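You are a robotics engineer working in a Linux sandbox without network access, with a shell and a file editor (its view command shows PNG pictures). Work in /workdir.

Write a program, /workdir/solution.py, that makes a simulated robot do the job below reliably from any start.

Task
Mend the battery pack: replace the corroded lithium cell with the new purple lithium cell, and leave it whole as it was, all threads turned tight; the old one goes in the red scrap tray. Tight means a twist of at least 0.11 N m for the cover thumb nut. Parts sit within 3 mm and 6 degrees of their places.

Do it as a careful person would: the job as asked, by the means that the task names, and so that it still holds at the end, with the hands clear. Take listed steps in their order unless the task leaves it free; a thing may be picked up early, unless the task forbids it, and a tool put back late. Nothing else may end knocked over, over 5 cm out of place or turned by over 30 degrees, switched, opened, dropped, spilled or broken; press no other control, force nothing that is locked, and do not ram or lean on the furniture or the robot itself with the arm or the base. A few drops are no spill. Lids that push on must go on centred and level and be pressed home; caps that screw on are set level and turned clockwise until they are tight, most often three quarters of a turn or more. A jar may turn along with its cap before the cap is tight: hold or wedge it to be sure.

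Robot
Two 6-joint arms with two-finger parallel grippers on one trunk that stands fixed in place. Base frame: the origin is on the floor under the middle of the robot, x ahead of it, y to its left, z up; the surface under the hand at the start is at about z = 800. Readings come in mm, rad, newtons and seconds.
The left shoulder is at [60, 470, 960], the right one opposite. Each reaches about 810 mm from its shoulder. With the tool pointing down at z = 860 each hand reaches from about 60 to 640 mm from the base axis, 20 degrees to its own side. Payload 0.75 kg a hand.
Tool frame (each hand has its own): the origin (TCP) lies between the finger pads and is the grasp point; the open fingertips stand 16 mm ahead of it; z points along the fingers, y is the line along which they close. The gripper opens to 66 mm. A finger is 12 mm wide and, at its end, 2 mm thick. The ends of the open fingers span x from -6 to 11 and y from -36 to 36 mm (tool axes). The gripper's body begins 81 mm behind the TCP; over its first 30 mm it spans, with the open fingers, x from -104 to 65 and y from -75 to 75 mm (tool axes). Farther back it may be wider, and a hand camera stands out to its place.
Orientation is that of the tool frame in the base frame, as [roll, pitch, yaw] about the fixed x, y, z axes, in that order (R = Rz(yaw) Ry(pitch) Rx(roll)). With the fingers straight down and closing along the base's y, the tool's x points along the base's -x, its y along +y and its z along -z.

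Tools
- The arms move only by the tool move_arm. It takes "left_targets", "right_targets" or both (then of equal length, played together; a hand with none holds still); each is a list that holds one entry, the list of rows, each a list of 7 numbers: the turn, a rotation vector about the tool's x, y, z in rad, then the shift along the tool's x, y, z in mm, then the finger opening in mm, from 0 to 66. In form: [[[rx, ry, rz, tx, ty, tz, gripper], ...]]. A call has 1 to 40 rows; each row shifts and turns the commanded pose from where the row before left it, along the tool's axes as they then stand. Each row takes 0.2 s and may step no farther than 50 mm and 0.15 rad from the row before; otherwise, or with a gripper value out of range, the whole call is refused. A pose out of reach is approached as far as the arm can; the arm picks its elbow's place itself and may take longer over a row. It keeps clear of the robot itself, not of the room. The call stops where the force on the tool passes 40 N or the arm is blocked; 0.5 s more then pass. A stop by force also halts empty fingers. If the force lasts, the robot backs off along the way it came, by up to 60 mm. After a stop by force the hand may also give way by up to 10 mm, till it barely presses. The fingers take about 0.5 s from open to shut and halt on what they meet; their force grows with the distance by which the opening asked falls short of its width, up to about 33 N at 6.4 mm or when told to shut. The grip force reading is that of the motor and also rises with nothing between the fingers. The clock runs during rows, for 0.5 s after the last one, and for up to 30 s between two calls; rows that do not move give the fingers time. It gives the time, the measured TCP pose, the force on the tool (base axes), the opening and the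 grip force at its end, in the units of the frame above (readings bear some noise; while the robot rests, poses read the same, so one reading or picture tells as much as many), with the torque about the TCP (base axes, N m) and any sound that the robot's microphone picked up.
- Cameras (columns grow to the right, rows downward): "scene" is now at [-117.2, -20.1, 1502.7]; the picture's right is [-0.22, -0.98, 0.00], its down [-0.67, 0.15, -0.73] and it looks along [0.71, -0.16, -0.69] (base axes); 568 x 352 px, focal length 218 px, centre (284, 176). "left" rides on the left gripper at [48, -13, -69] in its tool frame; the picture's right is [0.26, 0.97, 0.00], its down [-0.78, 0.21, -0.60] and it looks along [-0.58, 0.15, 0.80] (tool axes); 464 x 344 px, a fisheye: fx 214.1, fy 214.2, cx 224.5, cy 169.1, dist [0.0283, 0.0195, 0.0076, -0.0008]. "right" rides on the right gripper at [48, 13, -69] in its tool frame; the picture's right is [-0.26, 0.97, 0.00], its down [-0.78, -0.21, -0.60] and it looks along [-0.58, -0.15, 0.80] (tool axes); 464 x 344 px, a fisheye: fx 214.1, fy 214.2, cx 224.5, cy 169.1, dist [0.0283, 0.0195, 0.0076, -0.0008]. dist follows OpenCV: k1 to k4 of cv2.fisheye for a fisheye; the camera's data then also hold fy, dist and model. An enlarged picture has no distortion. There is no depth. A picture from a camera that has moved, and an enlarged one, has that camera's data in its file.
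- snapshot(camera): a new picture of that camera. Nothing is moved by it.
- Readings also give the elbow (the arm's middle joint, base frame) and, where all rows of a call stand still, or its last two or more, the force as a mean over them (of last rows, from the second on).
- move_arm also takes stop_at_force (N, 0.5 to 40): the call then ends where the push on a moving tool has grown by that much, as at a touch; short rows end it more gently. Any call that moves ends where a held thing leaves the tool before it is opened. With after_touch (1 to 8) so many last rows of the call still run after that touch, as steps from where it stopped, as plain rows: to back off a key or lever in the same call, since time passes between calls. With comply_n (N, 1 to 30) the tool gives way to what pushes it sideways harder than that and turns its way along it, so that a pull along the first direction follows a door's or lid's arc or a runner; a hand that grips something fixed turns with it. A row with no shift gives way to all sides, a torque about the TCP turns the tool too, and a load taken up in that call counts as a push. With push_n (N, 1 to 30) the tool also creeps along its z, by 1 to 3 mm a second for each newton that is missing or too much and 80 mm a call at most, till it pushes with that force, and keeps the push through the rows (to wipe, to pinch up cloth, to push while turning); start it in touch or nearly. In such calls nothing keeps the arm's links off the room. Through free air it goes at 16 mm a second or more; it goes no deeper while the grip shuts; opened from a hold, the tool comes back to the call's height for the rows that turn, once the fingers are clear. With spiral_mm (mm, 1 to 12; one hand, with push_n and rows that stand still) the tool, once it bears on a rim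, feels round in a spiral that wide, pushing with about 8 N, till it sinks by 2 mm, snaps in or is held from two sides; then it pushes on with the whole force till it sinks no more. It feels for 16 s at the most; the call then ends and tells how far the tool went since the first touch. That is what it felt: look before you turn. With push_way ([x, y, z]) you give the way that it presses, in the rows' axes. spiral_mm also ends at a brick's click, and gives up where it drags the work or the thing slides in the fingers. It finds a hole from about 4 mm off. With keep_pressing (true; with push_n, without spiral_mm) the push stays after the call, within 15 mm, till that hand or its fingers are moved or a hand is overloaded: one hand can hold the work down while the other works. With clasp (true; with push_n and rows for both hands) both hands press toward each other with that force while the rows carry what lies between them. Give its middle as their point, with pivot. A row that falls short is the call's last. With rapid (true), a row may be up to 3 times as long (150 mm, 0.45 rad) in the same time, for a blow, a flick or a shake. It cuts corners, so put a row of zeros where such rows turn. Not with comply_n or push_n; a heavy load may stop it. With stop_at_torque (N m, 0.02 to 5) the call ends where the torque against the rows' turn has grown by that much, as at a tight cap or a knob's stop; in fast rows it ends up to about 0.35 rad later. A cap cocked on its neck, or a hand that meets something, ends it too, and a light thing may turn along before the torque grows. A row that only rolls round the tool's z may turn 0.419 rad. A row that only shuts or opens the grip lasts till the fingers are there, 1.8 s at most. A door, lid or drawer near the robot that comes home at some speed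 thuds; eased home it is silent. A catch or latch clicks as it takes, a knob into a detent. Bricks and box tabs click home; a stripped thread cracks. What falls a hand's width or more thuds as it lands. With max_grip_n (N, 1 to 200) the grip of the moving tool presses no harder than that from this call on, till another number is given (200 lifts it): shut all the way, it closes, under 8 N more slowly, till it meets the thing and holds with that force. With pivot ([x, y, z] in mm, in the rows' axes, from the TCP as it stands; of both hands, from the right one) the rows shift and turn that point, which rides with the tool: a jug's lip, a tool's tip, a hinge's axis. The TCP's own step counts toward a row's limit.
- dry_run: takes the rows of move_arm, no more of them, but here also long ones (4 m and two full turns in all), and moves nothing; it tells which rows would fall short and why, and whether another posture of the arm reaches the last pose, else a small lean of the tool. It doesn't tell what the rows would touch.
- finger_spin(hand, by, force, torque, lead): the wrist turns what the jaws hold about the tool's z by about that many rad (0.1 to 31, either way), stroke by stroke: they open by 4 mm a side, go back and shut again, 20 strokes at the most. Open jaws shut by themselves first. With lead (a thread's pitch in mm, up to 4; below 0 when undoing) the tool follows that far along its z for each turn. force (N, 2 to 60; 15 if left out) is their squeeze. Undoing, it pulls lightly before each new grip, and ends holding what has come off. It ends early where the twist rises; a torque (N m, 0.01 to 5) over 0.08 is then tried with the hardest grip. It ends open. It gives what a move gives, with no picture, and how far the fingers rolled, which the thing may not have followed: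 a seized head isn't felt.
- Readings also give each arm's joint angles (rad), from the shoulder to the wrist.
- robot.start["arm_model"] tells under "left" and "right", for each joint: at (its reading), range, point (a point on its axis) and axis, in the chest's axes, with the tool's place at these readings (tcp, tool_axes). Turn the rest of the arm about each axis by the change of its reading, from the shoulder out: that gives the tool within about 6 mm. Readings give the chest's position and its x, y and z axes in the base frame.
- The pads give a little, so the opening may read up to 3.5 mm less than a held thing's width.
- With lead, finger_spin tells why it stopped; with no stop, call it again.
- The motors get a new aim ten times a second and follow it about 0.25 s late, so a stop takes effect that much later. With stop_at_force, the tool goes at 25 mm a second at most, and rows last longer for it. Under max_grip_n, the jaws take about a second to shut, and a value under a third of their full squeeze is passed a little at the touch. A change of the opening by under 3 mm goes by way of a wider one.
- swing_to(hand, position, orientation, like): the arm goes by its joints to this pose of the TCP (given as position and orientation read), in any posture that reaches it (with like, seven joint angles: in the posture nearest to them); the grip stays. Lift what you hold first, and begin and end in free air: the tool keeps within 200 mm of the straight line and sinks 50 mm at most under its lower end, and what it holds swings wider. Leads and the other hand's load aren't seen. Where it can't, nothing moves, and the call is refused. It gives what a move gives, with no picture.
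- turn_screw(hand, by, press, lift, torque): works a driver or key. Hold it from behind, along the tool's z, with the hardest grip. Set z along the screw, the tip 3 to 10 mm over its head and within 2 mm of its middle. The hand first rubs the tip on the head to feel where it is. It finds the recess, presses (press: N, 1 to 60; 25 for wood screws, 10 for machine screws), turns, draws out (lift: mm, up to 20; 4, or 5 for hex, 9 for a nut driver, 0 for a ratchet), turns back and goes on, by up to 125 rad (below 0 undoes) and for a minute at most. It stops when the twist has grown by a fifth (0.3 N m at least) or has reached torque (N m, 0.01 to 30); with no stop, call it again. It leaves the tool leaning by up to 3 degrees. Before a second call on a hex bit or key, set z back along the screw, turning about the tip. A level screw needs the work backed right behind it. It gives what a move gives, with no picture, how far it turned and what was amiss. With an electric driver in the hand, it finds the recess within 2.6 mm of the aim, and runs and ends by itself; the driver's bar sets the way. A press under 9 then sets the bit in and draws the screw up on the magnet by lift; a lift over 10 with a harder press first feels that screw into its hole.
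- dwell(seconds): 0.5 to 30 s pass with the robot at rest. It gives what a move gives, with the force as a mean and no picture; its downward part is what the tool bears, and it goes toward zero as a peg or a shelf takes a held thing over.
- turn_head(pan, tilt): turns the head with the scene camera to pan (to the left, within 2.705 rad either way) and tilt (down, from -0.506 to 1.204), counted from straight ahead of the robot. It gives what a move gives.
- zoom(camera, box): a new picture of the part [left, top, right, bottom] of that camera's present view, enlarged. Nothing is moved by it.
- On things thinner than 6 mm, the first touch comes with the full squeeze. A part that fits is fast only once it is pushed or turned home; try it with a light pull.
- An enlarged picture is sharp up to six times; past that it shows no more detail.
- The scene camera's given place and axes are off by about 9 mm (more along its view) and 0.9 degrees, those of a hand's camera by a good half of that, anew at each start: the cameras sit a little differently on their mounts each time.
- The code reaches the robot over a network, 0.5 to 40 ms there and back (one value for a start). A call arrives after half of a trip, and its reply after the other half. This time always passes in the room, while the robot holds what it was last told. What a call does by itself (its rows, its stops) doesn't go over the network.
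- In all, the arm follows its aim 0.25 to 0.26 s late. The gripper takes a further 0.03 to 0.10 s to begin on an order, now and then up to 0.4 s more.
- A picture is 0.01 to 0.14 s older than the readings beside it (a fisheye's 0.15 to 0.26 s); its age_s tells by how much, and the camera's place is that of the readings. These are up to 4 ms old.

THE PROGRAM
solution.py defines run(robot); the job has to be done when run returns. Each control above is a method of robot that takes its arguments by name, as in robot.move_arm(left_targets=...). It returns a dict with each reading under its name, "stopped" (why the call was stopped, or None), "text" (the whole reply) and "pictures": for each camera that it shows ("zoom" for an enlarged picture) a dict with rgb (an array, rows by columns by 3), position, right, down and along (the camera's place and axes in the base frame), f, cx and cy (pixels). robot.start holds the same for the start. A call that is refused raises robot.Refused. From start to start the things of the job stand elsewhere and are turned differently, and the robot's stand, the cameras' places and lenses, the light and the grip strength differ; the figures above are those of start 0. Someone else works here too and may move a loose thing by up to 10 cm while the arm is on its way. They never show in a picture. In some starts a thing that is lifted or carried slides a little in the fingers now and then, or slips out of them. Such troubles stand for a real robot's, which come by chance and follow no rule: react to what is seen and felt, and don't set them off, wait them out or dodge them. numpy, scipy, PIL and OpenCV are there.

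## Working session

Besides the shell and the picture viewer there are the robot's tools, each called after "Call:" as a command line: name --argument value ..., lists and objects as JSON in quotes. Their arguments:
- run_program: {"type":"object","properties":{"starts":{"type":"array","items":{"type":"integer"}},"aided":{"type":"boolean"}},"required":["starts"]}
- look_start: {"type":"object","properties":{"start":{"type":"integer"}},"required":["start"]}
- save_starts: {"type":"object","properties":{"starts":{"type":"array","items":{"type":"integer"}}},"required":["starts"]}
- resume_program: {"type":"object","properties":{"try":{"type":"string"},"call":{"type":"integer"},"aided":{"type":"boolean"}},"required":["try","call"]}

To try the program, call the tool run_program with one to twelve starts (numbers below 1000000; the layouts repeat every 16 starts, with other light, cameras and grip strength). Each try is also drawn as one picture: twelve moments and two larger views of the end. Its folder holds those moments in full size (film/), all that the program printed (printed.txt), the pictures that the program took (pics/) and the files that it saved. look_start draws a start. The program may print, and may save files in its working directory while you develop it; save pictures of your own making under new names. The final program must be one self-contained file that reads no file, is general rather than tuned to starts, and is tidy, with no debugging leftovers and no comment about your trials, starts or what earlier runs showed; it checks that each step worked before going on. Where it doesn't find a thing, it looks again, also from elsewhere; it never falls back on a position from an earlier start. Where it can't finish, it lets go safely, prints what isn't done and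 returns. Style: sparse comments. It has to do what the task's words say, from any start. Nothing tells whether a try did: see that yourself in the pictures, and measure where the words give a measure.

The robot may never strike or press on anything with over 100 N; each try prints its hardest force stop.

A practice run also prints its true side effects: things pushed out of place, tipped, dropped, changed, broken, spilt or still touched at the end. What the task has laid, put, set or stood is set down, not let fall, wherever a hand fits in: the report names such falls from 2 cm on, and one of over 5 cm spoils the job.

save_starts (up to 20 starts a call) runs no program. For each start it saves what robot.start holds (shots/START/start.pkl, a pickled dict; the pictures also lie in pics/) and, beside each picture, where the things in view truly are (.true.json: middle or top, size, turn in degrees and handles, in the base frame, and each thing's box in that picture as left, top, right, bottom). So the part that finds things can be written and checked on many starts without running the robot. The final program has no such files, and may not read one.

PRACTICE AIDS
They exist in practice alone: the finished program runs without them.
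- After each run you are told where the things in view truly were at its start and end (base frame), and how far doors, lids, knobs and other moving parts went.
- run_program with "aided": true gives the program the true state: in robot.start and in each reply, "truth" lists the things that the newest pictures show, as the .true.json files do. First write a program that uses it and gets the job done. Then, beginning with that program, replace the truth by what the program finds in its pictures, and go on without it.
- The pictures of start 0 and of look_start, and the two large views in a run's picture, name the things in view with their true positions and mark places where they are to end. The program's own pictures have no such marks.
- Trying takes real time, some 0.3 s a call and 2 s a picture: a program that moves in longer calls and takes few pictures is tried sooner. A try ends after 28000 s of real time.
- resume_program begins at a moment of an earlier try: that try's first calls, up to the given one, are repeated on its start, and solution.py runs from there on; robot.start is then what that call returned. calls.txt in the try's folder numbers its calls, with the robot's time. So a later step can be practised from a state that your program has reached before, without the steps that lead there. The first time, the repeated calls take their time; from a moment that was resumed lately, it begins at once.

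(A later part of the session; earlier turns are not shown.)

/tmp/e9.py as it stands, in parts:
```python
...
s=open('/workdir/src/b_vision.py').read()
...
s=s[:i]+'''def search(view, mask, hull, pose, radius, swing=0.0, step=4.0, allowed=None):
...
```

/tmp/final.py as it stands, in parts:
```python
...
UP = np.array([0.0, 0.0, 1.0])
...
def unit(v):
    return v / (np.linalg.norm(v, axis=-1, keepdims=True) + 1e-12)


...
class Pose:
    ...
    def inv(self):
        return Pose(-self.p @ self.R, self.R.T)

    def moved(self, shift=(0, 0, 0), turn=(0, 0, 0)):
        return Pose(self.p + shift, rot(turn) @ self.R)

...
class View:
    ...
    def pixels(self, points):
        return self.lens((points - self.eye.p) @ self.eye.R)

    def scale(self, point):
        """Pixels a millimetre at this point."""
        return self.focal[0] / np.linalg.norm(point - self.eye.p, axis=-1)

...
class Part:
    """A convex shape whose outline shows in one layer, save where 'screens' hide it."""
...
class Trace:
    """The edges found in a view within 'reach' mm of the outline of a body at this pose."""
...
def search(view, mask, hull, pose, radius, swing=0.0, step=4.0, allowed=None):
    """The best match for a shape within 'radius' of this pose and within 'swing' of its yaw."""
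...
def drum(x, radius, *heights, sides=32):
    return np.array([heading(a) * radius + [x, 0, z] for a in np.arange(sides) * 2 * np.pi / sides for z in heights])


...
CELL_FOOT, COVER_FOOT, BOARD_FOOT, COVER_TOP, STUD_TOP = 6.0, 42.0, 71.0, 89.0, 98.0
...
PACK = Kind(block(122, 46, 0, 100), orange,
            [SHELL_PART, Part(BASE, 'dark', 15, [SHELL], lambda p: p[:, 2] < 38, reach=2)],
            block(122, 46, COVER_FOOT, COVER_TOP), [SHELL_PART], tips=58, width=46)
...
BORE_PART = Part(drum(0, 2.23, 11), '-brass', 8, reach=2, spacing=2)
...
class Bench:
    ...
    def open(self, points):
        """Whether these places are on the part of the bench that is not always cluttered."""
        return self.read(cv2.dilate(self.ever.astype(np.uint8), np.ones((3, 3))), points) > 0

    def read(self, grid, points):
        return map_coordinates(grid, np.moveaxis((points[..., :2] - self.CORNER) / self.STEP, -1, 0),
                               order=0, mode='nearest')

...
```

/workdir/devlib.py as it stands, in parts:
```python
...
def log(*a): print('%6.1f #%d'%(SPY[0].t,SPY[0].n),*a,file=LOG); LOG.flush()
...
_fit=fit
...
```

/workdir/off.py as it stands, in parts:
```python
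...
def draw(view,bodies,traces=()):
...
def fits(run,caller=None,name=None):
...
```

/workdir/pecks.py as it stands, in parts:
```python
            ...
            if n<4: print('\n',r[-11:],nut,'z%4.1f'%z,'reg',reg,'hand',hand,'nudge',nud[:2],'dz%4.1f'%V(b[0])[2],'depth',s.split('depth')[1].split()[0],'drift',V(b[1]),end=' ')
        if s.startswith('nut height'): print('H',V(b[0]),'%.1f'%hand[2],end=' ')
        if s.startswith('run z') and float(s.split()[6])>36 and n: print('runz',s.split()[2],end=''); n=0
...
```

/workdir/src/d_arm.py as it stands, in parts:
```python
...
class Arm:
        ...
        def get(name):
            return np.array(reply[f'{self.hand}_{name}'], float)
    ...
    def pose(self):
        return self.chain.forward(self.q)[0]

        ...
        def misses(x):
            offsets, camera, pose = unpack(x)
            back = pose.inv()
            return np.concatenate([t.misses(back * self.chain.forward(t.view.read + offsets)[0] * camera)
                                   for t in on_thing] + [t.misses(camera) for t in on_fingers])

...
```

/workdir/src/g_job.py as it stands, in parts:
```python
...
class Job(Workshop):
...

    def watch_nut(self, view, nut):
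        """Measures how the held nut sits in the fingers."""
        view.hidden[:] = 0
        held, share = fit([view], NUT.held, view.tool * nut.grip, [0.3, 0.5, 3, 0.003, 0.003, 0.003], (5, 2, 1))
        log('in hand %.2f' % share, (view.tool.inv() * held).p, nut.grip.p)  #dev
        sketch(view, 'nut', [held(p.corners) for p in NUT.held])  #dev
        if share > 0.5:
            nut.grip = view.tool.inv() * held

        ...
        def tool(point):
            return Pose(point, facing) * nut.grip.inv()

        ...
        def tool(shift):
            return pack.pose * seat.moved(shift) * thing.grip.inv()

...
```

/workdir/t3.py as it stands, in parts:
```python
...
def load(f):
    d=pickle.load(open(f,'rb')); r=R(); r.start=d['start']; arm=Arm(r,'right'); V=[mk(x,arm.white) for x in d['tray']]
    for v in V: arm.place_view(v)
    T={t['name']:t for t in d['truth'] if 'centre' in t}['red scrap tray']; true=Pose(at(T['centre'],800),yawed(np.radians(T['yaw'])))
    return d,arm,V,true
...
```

```bash
cd /workdir && ls shots | head -3; python3 - <<'E'
import json,glob
f=sorted(glob.glob('/workdir/shots/0/pics/*scene*.true.json'))[0]
for t in json.load(open(f)) if isinstance(json.load(open(f)),list) else json.load(open(f)).get('things'): print(str(t)[:420])
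E
cat x_drop.py | head -40; cat /tmp/x1.py; cat ed.py; cat mm.py
```

```text
0
1
10
{'name': 'battery case', 'centre': [356.0, 79.0, 849.0], 'size': [122.0, 46.0, 98.0], 'yaw': -86.0, 'tilt': 0, 'foot_top_z': [800.0, 898.0], 'box': [210, 221, 247, 245]}
{'name': 'purple lithium cell', 'centre': [330.0, -83.0, 832.0], 'size': [18.0, 18.0, 65.0], 'yaw': 130.0, 'tilt': 0, 'foot_top_z': [800.0, 865.0], 'box': [272, 221, 278, 235]}
{'name': 'orange battery cover', 'centre': [356.0, 79.0, 865.0], 'size': [122.0, 46.0, 47.0], 'yaw': -86.0, 'tilt': 0, 'foot_top_z': [842.0, 889.0], 'box': [206, 212, 246, 238]}
{'name': 'cover thumb nut', 'centre': [353.0, 125.0, 894.0], 'size': [18.0, 18.0, 11.0], 'yaw': -86.0, 'tilt': 0, 'foot_top_z': [889.0, 900.0]}
{'name': 'cover thumb nut', 'centre': [360.0, 32.0, 894.0], 'size': [18.0, 18.0, 11.0], 'yaw': -86.0, 'tilt': 0, 'foot_top_z': [889.0, 900.0]}
{'name': 'red scrap tray', 'top': [421.0, -153.0, 804.0], 'size': [94.0, 79.0], 'yaw': -9.0}
{'name': 'red scrap tray', 'centre': [421.0, -153.0, 812.0], 'size': [100.0, 85.0, 25.0], 'yaw': -9.0, 'tilt': 0, 'foot_top_z': [800.0, 825.0], 'box': [277, 197, 300, 221]}
{'name': 'steel parts dish', 'centre': [570.0, -100.0, 821.0], 'size': [150.0, 146.0, 42.0], 'yaw': -90.0, 'tilt': 0, 'foot_top_z': [800.0, 842.0], 'box': [251, 171, 286, 196]}
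{'name': 'parts scale tare button', 'centre': [524.0, 75.0, 819.0], 'handles': [[524.0, 75.0, 821.0]], 'moves': 'slides', 'axis': [0.0, 0.0, -1.0], 'now': -0.0, 'shut_open': [0.0, 2.0]}
{'name': 'purple spare board', 'centre': [495.0, 295.0, 804.0], 'size': [36.0, 22.0, 9.0], 'yaw': -113.0, 'tilt': 0, 'foot_top_z': [800.0, 809.0], 'box': [167, 212, 178, 218]}
{'name': 'parts scale', 'centre': [610.0, 130.0, 809.0], 'size': [170.0, 220.0, 18.0], 'yaw': -90.0, 'tilt': 0, 'foot_top_z': [800.0, 818.0], 'box': [193, 168, 236, 208]}
{'name': 'pliers', 'centre': [581.0, 229.0, 807.0], 'size': [147.0, 34.0, 13.0], 'yaw': 2.0, 'tilt': 1, 'foot_top_z': [799.0, 814.0], 'handles': [[546.0, 234.0, 806.0]], 'box': [188, 183, 195, 209]}
{'name': 'silver rechargeable cell', 'centre': [540.0, 330.0, 807.0], 'size': [14.0, 14.0, 50.0], 'yaw': 169.0, 'tilt': 90, 'foot_top_z': [800.0, 813.0], 'box': [158, 205, 172, 209]}
{'name': 'blue rechargeable cell', 'centre': [570.0, 330.0, 807.0], 'size': [14.0, 14.0, 50.0], 'yaw': 174.0, 'tilt': 90, 'foot_top_z': [800.0, 813.0], 'box': [159, 199, 173, 204]}
# dev: emulate slips
DROPS={}
_go=Arm.go
def go(s,line,**o):
    t=s.load
    if t is not None and getattr(s,'travelling',False) and len(line):
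        key='%s/%d'%(t.name.split()[-1] if t.kind is not CELL else 'new',STEP[0])
        if key in DROPS and (DROPS[key][0]==0 or gap(line[-1][0].p,s.pose.p)>30):
            share,tilt=DROPS.pop(key)
            k=int(len(line)*share)
            if k: _go(s,line[:k],**o)
            mv=lambda rows:s.robot.move_arm(**{s.hand+'_targets':[rows]})
            w=min(66,t.kind.width+9)
            n=int(abs(tilt)/.14)+1
            if tilt: mv([[0,0,0,0,0,-8,0]]+[[0,tilt/n,0,0,0,0,0]]*n)
            log('DROP',key,share,tilt,P(s.pose*t.grip))
            mv([[0,0,0,0,0,0,w]]*3+[[0,0,0,0,0,-25,w]]*int(t.kind.size[2]>40))
            mv([[0,-tilt/n,0,0,0,0,w]]*n)
            r=mv([[0,0,0,0,0,0,0]]); r['stopped']='left the tool'
            s.take(r); log('NOT DROPPED'); return _go(s,line[k:],**o)
    return _go(s,line,**o)
Arm.go=go
_travel=Workshop.travel
def travel(s,arm,*a,**k):
    arm.travelling=True
    try: return _travel(s,arm,*a,**k)
    finally: arm.travelling=False
Workshop.travel=travel
STEP=[0]
_cp=checkpoint
def checkpoint(job,k): STEP[0]=k; _cp(job,k)
_rec=Job.recover
def recover(s):
    for a in s.arms: a.last_fit=None
    with open('trouble%d.pkl'%SPY[0].n,'wb') as f: Pk(f,2).dump((s,SPY[0].n))
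    try: _rec(s)
    finally: log('TRUTH',SPY[0].things('case','lithium','contact','cover'))
Job.recover=recover
LAYOUT={0:(356,79),2:(417,147),4:(419,-77),8:(369,48),9:(318,51),11:(300,198),12:(322,161)}
def main(job,k):
PLANS={0:{'1/1':(.6,0),'cover/3':(.9,0),'board/4':(.7,0),'cell/5':(.8,.5),'new/6':(.2,.5),'2/10':(.9,0)},
 2:{'2/2':(0,0),'cover/3':(0,0),'board/4':(0,0),'cell/5':(0,0),'new/6':(.3,0),'board/7':(.2,0),'cover/8':(.2,0),'1/9':(.3,.5)},
 4:{'1/1':(.9,.9),'2/2':(.25,0),'board/4':(.3,0),'cell/5':(.35,0),'new/6':(.9,0),'cover/8':(.6,0)},
 8:{'cell/5':(.6,0),'new/6':(.3,-.6),'board/7':(.8,0),'1/9':(.6,0),'2/10':(.7,0)}}
def sub(f,a,b):
    f='/workdir/src/'+f if '/' not in f else f
    s=open(f).read(); assert s.count(a)==1,(f,a,s.count(a)); open(f,'w').write(s.replace(a,b))
def between(f,a,b,new):
    f='/workdir/src/'+f
    s=open(f).read(); assert s.count(a)==1,(a,s.count(a)); i=s.index(a); j=s.index(b,i); open(f,'w').write(s[:i]+new+s[j:])
import sys,cv2,numpy as np
# usage: mm.py out ncols height files...
out,n,H=sys.argv[1],int(sys.argv[2]),int(sys.argv[3]); fs=sys.argv[4:]
ims=[]
for f in fs:
    im=cv2.imread(f); s=H/im.shape[0]; im=cv2.resize(im,None,fx=s,fy=s,interpolation=cv2.INTER_AREA if s<1 else cv2.INTER_CUBIC)[:H]
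    cv2.putText(im,f.split('/')[-1][:-4],(3,14),0,0.5,(0,255,255),1); ims.append(im)
rows=[np.hstack(ims[i:i+n]) for i in range(0,len(ims),n)]
W=max(r.shape[1] for r in rows)
cv2.imwrite(out,np.vstack([np.pad(r,((0,0),(0,W-r.shape[1]),(0,0))) for r in rows]))
```

```bash
cd /workdir && cat > /tmp/bore.py <<'E'
exec(open('/workdir/off.py').read())
import re
ims=[]
for run in ['040_start54','040_start88','040_start59','040_start57','040_start67','040_start60','040_start55','040_start58']:
    hs=[int(re.search(r'#(\d+)',l).group(1)) for l in open('runs/%s/log.txt'%run) if 'nut height' in l]
    hv=[l.split('nut height')[1].split()[0] for l in open('runs/%s/log.txt'%run) if 'nut height' in l]
    for r in fits(run,['watch_nut']):
        if r.n in hs:
            v=r.views[0]; c=v.pixels(r.result([0,0,11])); s=v.scale(r.result.p)*16
            im=np.clip(v.rgb,0,255).astype(np.uint8)[:,:,::-1]
            M=np.array([[100/s,0,100-c[0]*100/s],[0,100/s,90-c[1]*100/s]])
            im=cv2.warpAffine(im,M,(200,200),flags=cv2.INTER_CUBIC)
            cv2.putText(im,run[-2:]+' H'+hv[hs.index(r.n)],(3,14),0,.5,(255,255,0),1); ims.append(im)
while len(ims)%6: ims.append(ims[0]*0)
cv2.imwrite('/tmp/m.png',np.vstack([np.hstack(ims[i:i+6]) for i in range(0,len(ims),6)]))
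E
python3 /tmp/bore.py
```

```text
(no output)
```

View /tmp/m.png

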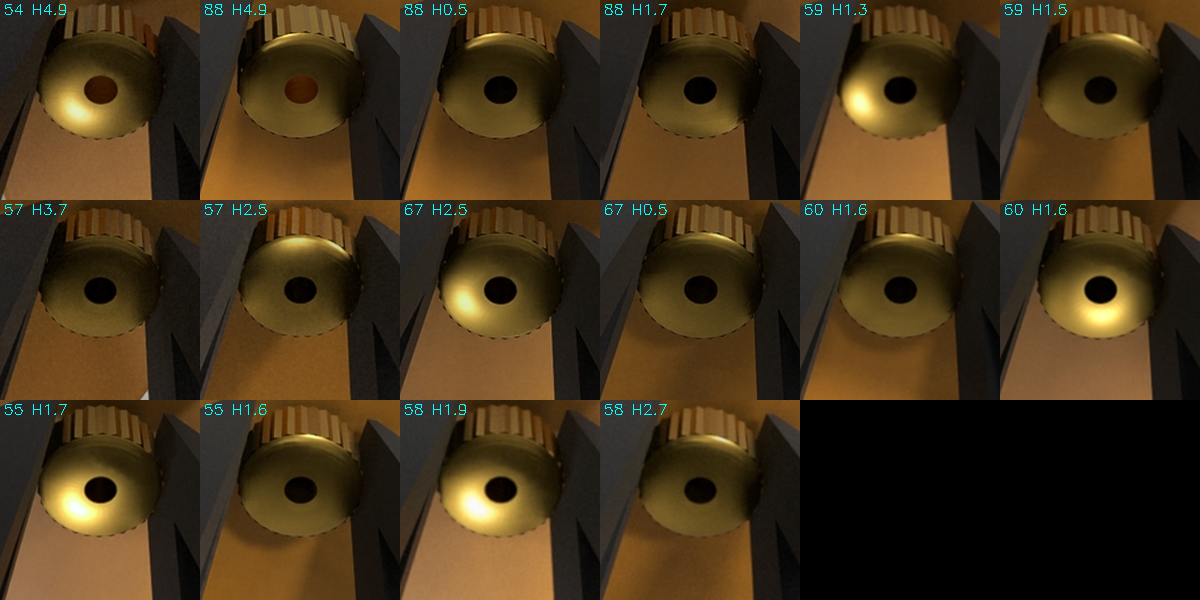

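```bash
cd /workdir && cat > /tmp/flex.py <<'E'
exec(open('/workdir/off.py').read())
import re
for run in ['040_start54','040_start88','040_start59','040_start57','040_start67','040_start60','040_start55','040_start58']:
    L=open('runs/%s/log.txt'%run).read().split('\n')
    num=lambda key:[int(re.search(r'#(\d+)',l).group(1)) for l in L if key in l]
    hs,ss=num('nut height'),num(' stud 0')+num(' stud 1')
    last=None; F=list(fits(run,['watch_nut','height_of','watch_pack']))
    for r in F:
        if r.caller=='watch_pack' and r.n in ss and (last is None or last[0]!=r.n):
            p=_fit(r.views,PACK.held,r.result,[3,3,4,5e-4,5e-4,.1])[0]; last=(r.n,(p.p-r.result.p),r.result)
        if r.caller=='height_of':
            p=_fit(r.views,PACK.held,r.pose,[3,3,4,5e-4,5e-4,.1])[0]
            pk=r.result
            print(run[-2:],r.n,'hover dz %.1f'%last[1][2],'peck dz %.1f'%(p.p[2]-r.pose.p[2]),'shift',(r.views[0].tool.R.T@(p.p-r.pose.p-last[1])),end=' ')
        if r.caller=='watch_nut' and r.n in hs:
            v=r.views[0]; v.hidden[:]=0
            held=r.result; ray=unit(held([0,0,11])-v.eye.p); z=pk([0,0,COVER_TOP+5])[2]
            held=held.moved(ray*(z-held.p[2])/ray[2])
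            held=_fit([v],[BORE_PART],held,[1,1,.01,1e-4,1e-4,1e-4],(2,1))[0]
            out=[]
            for part in (Part(drum(0,8.9,11),'brass',8,keep=lambda p:p[:,0]>4),Part(drum(0,8.9,11),'brass',8,keep=lambda p:abs(p[:,0])<3),BORE_PART):
                t=Trace(v,[part],held,1.2); m=t.misses(held.inv()*v.eye); out.append('%.2f±%.2f(%d)'%(-np.median(m)*.4,np.std(m)*.4,len(m)) if len(m) else '-')
            q=pk.inv()(held.p); q[0]=abs(q[0])-47
            print('rim',out,'off',q[:2],'grip',(v.tool.inv()*held).p)
E
python3 /tmp/flex.py
```

```text
54 655 hover dz -0.2 peck dz 0.2 shift [ 0.47 -0.61 -0.4 ] rim ['-0.10±0.14(18)', '0.08±0.21(10)', '0.05±0.03(39)'] off [-0.24 -1.37] grip [-1.89  0.46 19.83]
88 646 hover dz -0.0 peck dz 0.3 shift [ 0.22  0.42 -0.26] rim ['-0.11±0.13(18)', '-0.16±0.59(9)', '0.13±0.03(38)'] off [ 1.17 -0.36] grip [-1.41  0.94 17.56]
88 810 hover dz 0.4 peck dz 0.7 shift [ 0.75 -0.35 -0.34] rim ['-0.51±0.09(18)', '-0.59±0.18(5)', '-0.01±0.04(39)'] off [-0.13  0.13] grip [ 1.65 -0.2  14.65]
88 1064 hover dz 0.4 peck dz 0.9 shift [ 0.15 -0.43 -0.53] rim ['-0.52±0.07(18)', '-0.45±0.11(5)', '-0.01±0.03(39)'] off [1.67 0.38] grip [ 1.78 -0.15 14.39]
59 571 hover dz 0.2 peck dz 0.4 shift [ 0.05 -0.26 -0.23] rim ['-0.51±0.15(18)', '-0.75±0.28(6)', '-0.13±0.02(39)'] off [-0.08 -0.69] grip [ 0.91 -0.1  15.87]
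59 763 hover dz 0.7 peck dz 0.7 shift [ 0.79  0.14 -0.07] rim ['-0.46±0.15(18)', '-0.47±0.08(6)', '-0.10±0.02(39)'] off [ 1.1  -0.37] grip [ 1.47 -0.21 15.13]
57 658 hover dz 0.2 peck dz -0.4 shift [0.03 0.36 0.59] rim ['-0.46±0.06(18)', '-0.97±0.32(9)', '-0.03±0.07(38)'] off [-0.58  1.3 ] grip [ 1.22 -0.1  16.56]
57 860 hover dz -0.0 peck dz 0.7 shift [-0.04  0.74 -0.72] rim ['-0.54±0.11(18)', '-0.39±0.36(8)', '-0.06±0.04(39)'] off [1.22 0.33] grip [ 0.68 -0.18 14.62]
67 702 hover dz 0.2 peck dz 0.3 shift [ 0.4   0.14 -0.1 ] rim ['-0.51±0.08(18)', '-0.49±0.11(11)', '-0.08±0.04(38)'] off [-0.31 -0.95] grip [ 0.95 -0.04 15.89]
67 885 hover dz 0.4 peck dz 0.6 shift [ 0.51  0.14 -0.14] rim ['-0.50±0.05(18)', '-0.69±0.27(8)', '-0.00±0.04(39)'] off [ 1.61 -1.19] grip [-1.33 -0.09 14.71]
60 564 hover dz 0.1 peck dz 0.2 shift [ 0.59 -0.05 -0.16] rim ['-0.45±0.10(18)', '-0.47±0.27(7)', '-0.07±0.02(39)'] off [ 1.56 -0.31] grip [-1.99 -0.31 14.96]
60 792 hover dz 0.2 peck dz 0.6 shift [ 0.17 -0.12 -0.36] rim ['-0.41±0.04(18)', '-0.46±0.39(10)', '-0.18±0.02(39)'] off [ 1.38 -0.87] grip [ 1.7  -0.14 14.9 ]
55 856 hover dz 0.1 peck dz 0.4 shift [ 2.05  1.84 -0.22] rim ['-0.50±0.09(18)', '-0.41±0.17(10)', '-0.16±0.02(39)'] off [ 0.23 -0.65] grip [ 0.57 -0.2  15.  ]
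55 1049 hover dz 0.0 peck dz 0.3 shift [ 0.49  0.06 -0.28] rim ['-0.54±0.10(18)', '-0.49±0.24(10)', '-0.06±0.03(39)'] off [ 1.17 -1.33] grip [ 1.   -0.29 15.52]
58 713 hover dz 0.1 peck dz 0.4 shift [ 1.37 -0.05 -0.34] rim ['-0.51±0.11(18)', '-0.36±0.22(10)', '-0.27±0.05(39)'] off [-0.13 -1.15] grip [-0.41 -0.08 15.34]
58 901 hover dz 0.3 peck dz 0.6 shift [-0.37  0.18 -0.24] rim ['-0.44±0.09(18)', '-0.59±0.40(8)', '-0.15±0.05(39)'] off [ 1.74 -1.38] grip [ 0.2  -0.33 15.  ]
```

```bash
cd /workdir && cat > /tmp/flex2.py <<'E'
exec(open('/workdir/off.py').read())
import re
H=[Part(drum(0,8.4,11),'brass',8,keep=lambda p:p[:,0]>-2),BORE_PART]
for run in ['040_start54','040_start88','040_start59','040_start57','040_start67','040_start60']:
    seen=set()
    for r in fits(run,['watch_nut','regard','confirm'],['NUT.held','NUT.parts']):
        if r.n in seen: continue
        seen.add(r.n)
        v=r.views[0]; v.hidden[:]=0
        held,sh=_fit([v],H,r.result,[3,3,5,1e-3,1e-3,1e-3],(2,1.5,1,1))
        print(run[-2:],r.n,r.caller,'prior',(v.tool.inv()*r.pose).p,'free',(v.tool.inv()*held).p,'%.2f'%sh,'z %.1f'%held.p[2],'op %.1f'%v.opening)
E
python3 /tmp/flex2.py
```

```text
54 149 regard prior [ 0.  0. 18.] free [ 0.68 -0.4  14.79] 0.80 z 817.0 op 15.7
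54 267 regard prior [-0.  0. 18.] free [ 1.76 -0.33 17.46] 0.81 z 818.2 op 15.7
54 634 confirm prior [ 0.47 -0.45 34.21] free [ 2.05 -1.18 30.28] 0.81 z 802.3 op 37.1
54 641 regard prior [ 0.09 -0.   18.6 ] free [ 0.57 -0.19 15.91] 0.77 z 801.1 op 15.7
54 648 watch_nut prior [-2.99  0.59 21.2 ] free [ 0.13 -0.13 16.49] 1.00 z 905.5 op 15.7
54 655 watch_nut prior [-2.46  0.49 20.54] free [ 0.14 -0.13 16.46] 0.99 z 897.8 op 15.7
54 746 regard prior [ 7.4  -0.   10.03] free [ 3.65  0.28 17.81] 0.25 z 814.7 op 15.7
54 784 regard prior [8.12 0.   9.87] free [ 4.61  0.35 15.82] 0.26 z 818.7 op 15.7
54 818 regard prior [8.02 0.   9.64] free [ 3.89  0.83 15.08] 0.30 z 816.9 op 15.7
54 863 regard prior [8.12 0.   9.72] free [ 5.27  0.87 16.19] 0.27 z 815.3 op 15.7
54 898 regard prior [8.63 0.   9.63] free [ 4.89  0.39 15.27] 0.27 z 817.0 op 15.7
54 932 regard prior [ 8.99  0.   10.2 ] free [ 5.84  0.64 20.63] 0.36 z 811.6 op 15.7
54 976 regard prior [ 9.07 -0.    9.86] free [ 3.93  0.75 22.17] 0.38 z 809.4 op 15.7
54 1012 regard prior [ 8.27  0.   10.05] free [ 3.74  0.59 18.39] 0.35 z 813.0 op 15.7
54 1049 regard prior [8.13 0.   9.75] free [ 3.95  0.64 17.66] 0.35 z 814.7 op 15.7
54 1093 regard prior [ 9.18  0.   10.77] free [ 8.8   0.51 15.11] 0.30 z 816.3 op 15.7
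54 1129 regard prior [8.3 0.  9.5] free [ 5.09  0.26 19.9 ] 0.38 z 811.5 op 15.7
54 1163 regard prior [8.39 0.   9.53] free [ 5.85 -0.01 13.9 ] 0.33 z 817.7 op 15.7
88 157 regard prior [-0.  0. 18.] free [ 3.   -0.32 15.15] 0.41 z 819.4 op 15.7
88 279 regard prior [ 0.  0. 18.] free [ 2.38 -0.24 11.11] 0.69 z 823.6 op 15.7
88 621 confirm prior [-0.78  1.24 32.54] free [ 1.3  -0.6  28.27] 0.79 z 803.8 op 37.1
88 630 regard prior [ 0.28  0.   17.52] free [ 1.79 -0.15 12.54] 0.77 z 804.6 op 16.6
88 637 watch_nut prior [-2.49  1.11 18.78] free [ 1.2   0.04 13.41] 0.97 z 906.9 op 16.6
88 646 watch_nut prior [-2.09  1.   18.34] free [ 1.35 -0.04 13.14] 0.96 z 898.9 op 16.6
88 753 regard prior [ 6.1  -0.   14.57] free [ 6.72  2.91 14.03] 0.25 z 823.1 op 16.6
88 787 confirm prior [ 0.14  0.02 34.79] free [ 2.95 -0.48 30.95] 0.78 z 802.9 op 36.8
88 798 regard prior [-0.6   0.   17.56] free [ 1.63 -0.2  14.63] 0.82 z 802.0 op 16.0
88 805 watch_nut prior [-2.03  0.89 20.16] free [ 1.44 -0.12 15.13] 0.94 z 906.4 op 16.0
88 810 watch_nut prior [-1.62  0.82 19.87] free [ 1.03 -0.03 15.68] 0.92 z 893.6 op 16.0
88 1043 confirm prior [-1.96 -0.74 32.8 ] free [ 0.88 -0.67 28.95] 0.79 z 803.3 op 36.8
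88 1052 regard prior [ 0.14  0.   17.69] free [ 1.78 -0.22 14.46] 0.87 z 802.7 op 15.7
88 1059 watch_nut prior [-0.28  0.47 17.68] free [ 1.46 -0.11 14.97] 0.94 z 903.9 op 15.7
88 1064 watch_nut prior [-0.15  0.45 17.58] free [ 1.36 -0.03 15.11] 0.92 z 894.3 op 15.7
59 145 regard prior [ 0.  0. 18.] free [ 1.25 -0.32 16.8 ] 0.73 z 826.7 op 15.6
59 251 regard prior [ 0. -0. 18.] free [ 1.3  -0.28 16.5 ] 0.70 z 821.3 op 15.6
59 522 confirm prior [-0.28  0.38 36.88] free [ 2.11  0.77 32.2 ] 0.70 z 803.5 op 37.0
59 531 regard prior [ 0.04  0.   18.23] free [ 1.13 -0.26 15.57] 0.74 z 801.5 op 15.6
59 538 watch_nut prior [-2.26  0.82 20.81] free [ 0.24  0.11 17.11] 0.97 z 903.4 op 15.6
59 550 watch_nut prior [-1.91  0.83 20.59] free [ 0.17  0.1  17.18] 0.95 z 903.2 op 15.6
59 560 watch_nut prior [-1.64  0.73 20.13] free [ 0.28  0.07 16.95] 0.93 z 902.6 op 15.6
59 571 watch_nut prior [-1.42  0.66 19.75] free [-0.19  0.22 17.65] 0.97 z 892.7 op 15.6
59 732 confirm prior [-1.22 -0.45 33.41] free [ 1.14 -0.79 29.68] 0.75 z 803.6 op 36.8
59 743 regard prior [-0.21  0.   17.7 ] free [ 1.81 -0.36 14.76] 0.80 z 802.8 op 16.8
59 750 watch_nut prior [-0.89  0.54 18.98] free [ 1.01 -0.08 15.98] 0.95 z 903.3 op 16.8
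59 763 watch_nut prior [-0.68  0.51 18.74] free [ 0.82 -0.05 16.18] 0.95 z 893.8 op 16.8
57 145 regard prior [ 0.  0. 18.] free [ 1.76 -0.27 14.21] 0.75 z 820.6 op 15.6
57 257 regard prior [ 0.  0. 18.] free [ 0.48 -0.16 16.87] 0.79 z 813.1 op 15.6
57 627 confirm prior [-0.89 -0.03 34.05] free [ 1.86 -0.09 31.34] 0.68 z 803.7 op 36.9
57 640 regard prior [-0.13  0.   17.35] free [ 1.66 -0.22 16.04] 0.69 z 802.4 op 15.9
57 647 watch_nut prior [ 0.83  0.07 17.38] free [ 1.25 -0.05 16.59] 0.97 z 902.9 op 15.6
57 658 watch_nut prior [ 0.71  0.09 17.52] free [ 0.62  0.06 17.48] 0.95 z 892.7 op 15.6
57 837 confirm prior [-0.56 -0.48 33.95] free [ 1.55 -0.3  30.54] 0.71 z 803.5 op 36.6
57 844 regard prior [-0.77  0.   17.44] free [ 0.45 -0.26 15.07] 0.66 z 802.5 op 15.6
57 851 watch_nut prior [-1.16  0.21 17.44] free [ 0.1  -0.13 15.59] 0.98 z 901.7 op 15.6
57 860 watch_nut prior [-1.11  0.23 17.4 ] free [ 0.14 -0.08 15.45] 0.94 z 894.0 op 15.6
67 215 regard prior [ 0.  0. 18.] free [ 0.84 -0.13 17.78] 0.78 z 817.0 op 15.6
67 342 regard prior [ 0.  0. 18.] free [ 1.6  -0.15 16.01] 0.76 z 849.9 op 16.6
67 681 confirm prior [ 0.96  0.78 35.02] free [ 2.26  0.58 31.73] 0.81 z 802.7 op 37.1
67 688 regard prior [ 0.11  0.   17.82] free [ 1.19 -0.16 15.64] 0.76 z 801.5 op 16.8
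67 695 watch_nut prior [-0.15  0.17 17.83] free [ 0.62 -0.03 16.45] 0.98 z 901.9 op 16.8
67 702 watch_nut prior [-0.36  0.2  18.09] free [ 0.42  0.03 16.74] 1.00 z 893.6 op 16.8
67 858 confirm prior [ 0.03  0.89 35.99] free [ 1.81  0.51 32.06] 0.63 z 802.9 op 36.8
67 869 regard prior [-1.28  0.   17.48] free [-1.39 -0.12 14.9 ] 0.59 z 801.6 op 15.6
67 877 watch_nut prior [-5.08  0.57 20.05] free [-1.96  0.   15.72] 0.95 z 902.9 op 15.6
67 885 watch_nut prior [-4.7   0.52 19.76] free [-1.84 -0.03 15.53] 0.97 z 893.8 op 15.6
60 143 regard prior [ 0.  0. 18.] free [ 1.66 -0.24 16.34] 0.75 z 818.4 op 16.5
60 253 regard prior [ 0.  0. 18.] free [ 2.15 -0.21 15.41] 0.72 z 820.1 op 15.9
60 543 confirm prior [-0.08 -1.17 36.37] free [ 0.98 -1.58 32.92] 0.70 z 803.0 op 37.0
60 552 regard prior [-0.44  0.   17.62] free [-2.24 -0.24 15.42] 0.77 z 801.9 op 15.7
60 559 watch_nut prior [-4.63  0.42 18.92] free [-2.23 -0.28 15.36] 0.98 z 903.1 op 15.7
60 564 watch_nut prior [-4.35  0.33 18.55] free [-2.38 -0.26 15.57] 0.98 z 893.8 op 15.7
60 740 confirm prior [ 0.39 -0.02 34.36] free [ 2.09 -0.91 29.94] 0.72 z 803.7 op 36.7
60 751 regard prior [ 1.14  0.   17.6 ] free [ 2.02 -0.25 14.6 ] 0.71 z 802.4 op 16.7
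60 758 watch_nut prior [-0.75  0.56 18.88] free [ 1.17 -0.04 15.82] 0.98 z 904.6 op 16.7
60 770 watch_nut prior [-0.55  0.52 18.64] free [ 1.18 -0.05 15.79] 1.00 z 903.3 op 16.7
60 778 watch_nut prior [-0.44  0.5  18.48] free [ 1.04 -0.01 15.98] 0.98 z 902.4 op 16.7
60 792 watch_nut prior [-0.35  0.47 18.32] free [ 1.16 -0.06 15.69] 0.98 z 893.7 op 16.7
```

```bash
cd /workdir && cat > /tmp/flex3.py <<'E'
exec(open('/workdir/off.py').read())
import re
H=[Part(drum(0,8.45,11),'brass',8,keep=lambda p:p[:,0]>-2),BORE_PART]
V=lambda s:np.array([float(x) for x in s.split()])
for run in ['037_start49','040_start54','040_start88','040_start59','040_start57','040_start67','040_start60','040_start55','040_start58']:
    L=open('runs/%s/log.txt'%run).read().split('\n'); info={}
    for i,l in enumerate(L):
        if re.search(r' stud [01]\.',l):
            n=int(re.search(r'#(\d+)',l).group(1)); b=re.findall(r'\[(.*?)\]',l)
            pk=next(x for x in L[i:] if 'peck' in x); pb=re.findall(r'\[(.*?)\]',pk)
            info[n]=V(b[2]),float(pk.split('depth')[1].split()[0]),V(pb[0]),V(pb[1]),V(b[0])
    for r in fits(run,['watch_nut'],['NUT.held']):
        if r.n not in info: continue
        v=r.views[0]; v.hidden[:]=0
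        g0=v.tool.inv()*r.pose
        held,sh=_fit([v],H,v.tool*Pose([0,0,17],g0.R),[3,.3,3,1e-3,1e-3,1e-3],(5,2,1,1))
        new,old=(v.tool.inv()*held).p,(v.tool.inv()*r.result).p
        nud,depth,miss,drift,st=info[r.n]
        off=new-old+nud-v.tool.R.T@miss*[1,1,0]
        print(run[-2:],r.n,'new',new,'%.2f'%sh,'offset',off[:2],'depth %.1f'%(depth+off[2]),'drift',(v.tool.R.T@np.r_[drift,0])[:2],'stud',st[:2])
E
python3 /tmp/flex3.py
```

```text
49 712 new [-0.81  0.15 18.15] 0.93 offset [0.53 0.19] depth 5.3 drift [ 0.23 -0.18] stud [-1.15 -0.18]
49 900 new [ 0.32  0.11 17.34] 0.95 offset [ 1.75 -0.15] depth 5.0 drift [-0.54  0.15] stud [-0.42  0.63]
54 648 new [-0.01 -0.09 16.75] 1.00 offset [ 2.55 -0.53] depth 0.8 drift [ 0.93 -0.3 ] stud [-1.11 -0.61]
88 637 new [ 1.07  0.08 13.65] 0.97 offset [ 3.4  -1.01] depth -0.2 drift [0.34 0.56] stud [ 0.49 -0.23]
88 805 new [ 1.26 -0.05 15.47] 0.94 offset [ 2.8 -0.9] depth 3.8 drift [-1.67 -0.01] stud [-0.99 -0.18]
88 1059 new [ 1.22 -0.03 15.38] 0.95 offset [ 1.18 -0.35] depth 4.2 drift [-1.03 -0.3 ] stud [-0.96  0.74]
59 538 new [ 0.27  0.1  17.11] 0.95 offset [ 2.31 -0.67] depth 0.0 drift [ 0.99 -0.22] stud [-0.76 -0.71]
59 550 new [ 0.22  0.09 17.13] 0.95 offset [ 1.75 -0.55] depth 0.0 drift [1.17 0.08] stud [-0.76 -0.74]
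59 560 new [ 0.21  0.09 17.1 ] 0.95 offset [ 0.83 -0.9 ] depth 4.7 drift [-0.75  0.44] stud [-0.65 -0.74]
59 750 new [ 0.91 -0.03 16.19] 0.93 offset [ 1.49 -0.71] depth 4.3 drift [-0.21 -0.02] stud [-0.08  0.1 ]
57 647 new [ 1.04  0.01 16.93] 0.97 offset [0.26 0.17] depth 4.8 drift [-0.05  0.16] stud [-0.95  0.89]
57 851 new [-0.15 -0.06 15.98] 0.98 offset [ 0.82 -0.17] depth 4.6 drift [-0.68  0.72] stud [-0.13  0.67]
67 695 new [ 0.4   0.02 16.81] 0.98 offset [ 0.82 -0.14] depth 4.6 drift [-0.26  0.13] stud [-0.92 -1.1 ]
67 877 new [-1.99  0.02 15.81] 0.95 offset [ 2.66 -0.55] depth -0.1 drift [-0.21  0.97] stud [-0.66 -0.76]
60 559 new [-2.47 -0.2  15.75] 0.97 offset [ 2.06 -0.34] depth 4.5 drift [-1.05  0.43] stud [ 0.84 -0.51]
60 758 new [ 0.98  0.02 16.17] 0.97 offset [ 1.6  -0.44] depth -0.1 drift [ 0.49 -1.37] stud [-0.76 -0.56]
60 770 new [ 1.01  0.01 16.1 ] 1.00 offset [ 1.7 -0.4] depth -0.3 drift [ 1.25 -0.39] stud [-0.79 -0.44]
60 778 new [ 0.89  0.04 16.27] 0.98 offset [0.54 0.03] depth 4.7 drift [-0.5  -0.73] stud [-0.91 -0.41]
55 648 new [-0.61  0.1  19.49] 1.00 offset [ 1.09 -0.31] depth 1.3 drift [ 0.71 -0.14] stud [-0.85 -0.52]
55 660 new [-0.53  0.1  19.41] 1.00 offset [ 1.17 -0.15] depth 1.2 drift [1.09 0.27] stud [-0.96 -0.57]
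55 676 new [-0.59  0.1  19.45] 1.00 offset [ 0.15 -0.64] depth 1.0 drift [ 1.01 -0.76] stud [-0.88 -0.59]
55 684 new [-0.56  0.08 19.47] 1.00 offset [ 2.21 -0.39] depth 1.2 drift [ 1.11 -0.37] stud [-0.86 -0.57]
55 693 new [-0.39  0.06 19.24] 1.00 offset [ 0.92 -1.1 ] depth 1.1 drift [1.49 0.2 ] stud [-0.49 -0.49]
55 705 new [-0.38  0.05 19.24] 1.00 offset [2.09 0.6 ] depth 0.9 drift [0.95 0.24] stud [-0.83 -0.54]
55 717 new [-0.43  0.06 19.32] 1.00 offset [0.71 0.32] depth 1.0 drift [ 1.08 -0.3 ] stud [-0.94 -0.57]
55 727 new [-0.41  0.05 19.27] 1.00 offset [ 2.04 -1.51] depth 0.7 drift [ 0.88 -0.13] stud [-0.54 -0.5 ]
55 743 new [-0.48  0.07 19.37] 1.00 offset [ 0.7  -0.38] depth 1.2 drift [ 0.85 -0.04] stud [-0.76 -0.57]
55 755 new [-0.33  0.03 19.19] 0.98 offset [ 2.56 -0.63] depth 0.8 drift [ 1.24 -0.31] stud [-0.71 -0.49]
55 765 new [-0.38  0.05 19.27] 1.00 offset [ 1.19 -1.37] depth 1.0 drift [ 0.6 -1.3] stud [-0.47 -0.52]
55 775 new [-0.41  0.07 19.32] 1.00 offset [2.13 0.21] depth 1.0 drift [ 0.42 -0.19] stud [-0.73 -0.59]
55 783 new [-0.3   0.04 19.15] 1.00 offset [0.83 0.56] depth 0.8 drift [1.35 0.58] stud [-0.56 -0.5 ]
55 793 new [-0.24  0.02 19.1 ] 1.00 offset [ 2.2  -1.35] depth 0.8 drift [ 0.67 -0.38] stud [-0.57 -0.57]
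55 848 new [-0.25 -0.04 16.24] 0.98 offset [ 1.56 -0.37] depth 4.8 drift [-0.3  -0.17] stud [-0.34 -0.58]
55 1038 new [ 0.5  -0.12 16.39] 0.97 offset [ 1.96 -0.65] depth 4.5 drift [-1.25 -0.12] stud [-0.53 -0.9 ]
58 690 new [-1.23  0.03 16.67] 0.98 offset [ 1.3  -0.32] depth 0.1 drift [ 2.16 -0.74] stud [-0.79 -1.06]
58 700 new [-1.23  0.02 16.64] 0.98 offset [ 1.28 -0.14] depth 4.9 drift [-0.34 -0.14] stud [-0.64 -1.03]
58 892 new [-0.46 -0.19 15.97] 0.97 offset [ 0.72 -0.33] depth 4.4 drift [-0.55 -0.27] stud [-0.73 -0.86]
```

```bash
cd /workdir && cat > /tmp/flex4.py <<'E'
exec(open('/workdir/off.py').read())
import re
H=[Part(drum(0,8.45,11),'brass',8,spacing=4),BORE_PART]
ims=[]
for run in ['037_start49','040_start54','040_start88','040_start59','040_start57','040_start67','040_start60','040_start55','040_start58']:
    for r in fits(run,['watch_nut'],['NUT.held']):
        if run[-2:]=='55' and 660<r.n<790: continue
        v=r.views[0]; v.hidden[:]=0
        g0=v.tool.inv()*r.pose
        held,sh=_fit([v],H,v.tool*Pose([0,0,17],g0.R),[3,.3,3,1e-3,.1,1e-3],(5,2,1,1),about=UP*11)
        g=v.tool.inv()*held
        print(run[-2:],r.n,'new',g.p,'%.2f'%sh,'tilt',np.degrees(g.R[:2,2]),'base tilt %.1f'%np.degrees(held.tilt))
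        if r.n in (648,660,793,848,637,877):
            im=draw(v,[held(p.corners) for p in H],[Trace(v,H,held,1.5)]); c=v.pixels(held([0,0,11])); s=v.scale(held.p)*16
            M=np.array([[150/s,0,150-c[0]*150/s],[0,150/s,160-c[1]*150/s]])
            im=cv2.warpAffine(im,M,(300,300),flags=cv2.INTER_CUBIC); cv2.putText(im,run[-2:]+' %d'%r.n,(3,14),0,.5,(255,255,0),1); ims.append(im)
while len(ims)%4: ims.append(ims[0]*0)
cv2.imwrite('/tmp/m.png',np.vstack([np.hstack(ims[i:i+4]) for i in range(0,len(ims),4)]))
E
python3 /tmp/flex4.py
```

```text
49 712 new [-0.55 -0.01 17.55] 0.88 tilt [1.86 0.02] base tilt 2.1
49 725 new [-0.09 -0.01 17.25] 0.82 tilt [0.22 0.04] base tilt 0.8
49 900 new [ 0.69 -0.05 16.55] 0.92 tilt [2.8  0.02] base tilt 2.5
49 913 new [ 0.76 -0.09 16.41] 0.90 tilt [1.99 0.02] base tilt 1.9
54 648 new [ 0.16 -0.23 16.  ] 0.98 tilt [2.86 0.02] base tilt 2.4
54 655 new [ 0.32 -0.23 15.92] 0.92 tilt [2.09 0.02] base tilt 1.5
88 637 new [ 1.01 -0.05 13.31] 0.96 tilt [2.64 0.02] base tilt 2.7
88 646 new [ 1.76 -0.16 12.63] 0.82 tilt [0.37 0.02] base tilt 0.5
88 805 new [ 1.02 -0.12 15.33] 0.91 tilt [ 2.81 -0.  ] base tilt 3.1
88 810 new [ 0.66 -0.07 15.64] 0.89 tilt [ 3.36 -0.02] base tilt 3.7
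88 1059 new [ 1.2  -0.12 15.  ] 0.90 tilt [2.1  0.01] base tilt 2.3
88 1064 new [ 1.45 -0.14 14.72] 0.87 tilt [1.58 0.01] base tilt 1.5
59 538 new [ 0.27 -0.04 16.59] 0.85 tilt [2.81 0.  ] base tilt 3.0
59 550 new [ 0.09 -0.05 16.71] 0.85 tilt [3.36 0.01] base tilt 3.4
59 560 new [ 0.13 -0.06 16.64] 0.87 tilt [3.28 0.03] base tilt 3.2
59 571 new [-0.14 -0.01 16.93] 0.90 tilt [3.73 0.04] base tilt 3.4
59 750 new [ 0.85 -0.16 15.68] 0.95 tilt [2.96 0.  ] base tilt 2.9
59 763 new [ 0.89 -0.21 15.48] 0.94 tilt [3.27 0.01] base tilt 3.6
57 647 new [ 0.33  0.   17.21] 0.94 tilt [3.91 0.03] base tilt 3.5
57 658 new [ 0.76 -0.07 16.85] 0.90 tilt [2.67 0.04] base tilt 2.6
57 851 new [-0.77 -0.11 16.09] 0.93 tilt [ 4.39 -0.02] base tilt 4.0
57 860 new [ 0.62 -0.28 14.64] 0.96 tilt [ 1.71 -0.03] base tilt 1.6
67 695 new [ 0.48 -0.06 16.27] 0.98 tilt [2.24 0.01] base tilt 2.1
67 702 new [ 0.57 -0.04 16.25] 0.99 tilt [1.74 0.03] base tilt 2.0
67 877 new [-1.7  -0.1  15.13] 0.95 tilt [2.32 0.  ] base tilt 2.0
67 885 new [-1.8  -0.1  15.22] 0.92 tilt [ 2.55 -0.  ] base tilt 2.3
60 559 new [-2.95 -0.25 15.76] 0.94 tilt [3.51 0.  ] base tilt 3.5
60 564 new [-2.29 -0.37 15.09] 0.93 tilt [2.41 0.01] base tilt 2.4
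60 758 new [ 0.93 -0.11 15.6 ] 0.95 tilt [3.33 0.01] base tilt 3.0
60 770 new [ 0.75 -0.1  15.78] 0.97 tilt [3.87 0.  ] base tilt 3.7
60 778 new [ 0.89 -0.14 15.58] 0.98 tilt [3.66 0.01] base tilt 3.3
60 792 new [ 1.05 -0.17 15.32] 0.96 tilt [3.61 0.01] base tilt 3.4
55 648 new [ 0.46 -0.21 18.05] 0.99 tilt [0.9  0.02] base tilt 0.5
55 660 new [ 0.66 -0.24 17.84] 0.99 tilt [0.61 0.04] base tilt 0.5
55 793 new [ 0.58 -0.27 17.93] 0.99 tilt [1.11 0.26] base tilt 1.0
55 848 new [ 0.24 -0.28 15.3 ] 1.00 tilt [2.52 0.01] base tilt 2.2
55 856 new [ 0.15 -0.27 15.37] 0.96 tilt [2.75 0.03] base tilt 2.2
55 1038 new [ 0.66 -0.27 15.83] 0.95 tilt [2.77 0.01] base tilt 2.4
55 1049 new [ 0.66 -0.32 15.83] 0.96 tilt [2.78 0.01] base tilt 2.7
58 690 new [-0.67 -0.17 15.71] 0.98 tilt [2.39 0.02] base tilt 1.9
58 700 new [-0.89 -0.16 15.85] 0.95 tilt [3.   0.05] base tilt 2.3
58 713 new [-0.51 -0.24 15.48] 0.96 tilt [2.21 0.07] base tilt 1.8
58 892 new [-0.45 -0.32 15.57] 0.94 tilt [2.67 0.04] base tilt 2.6
58 901 new [-0.41 -0.33 15.47] 0.95 tilt [3.36 0.06] base tilt 3.3
```

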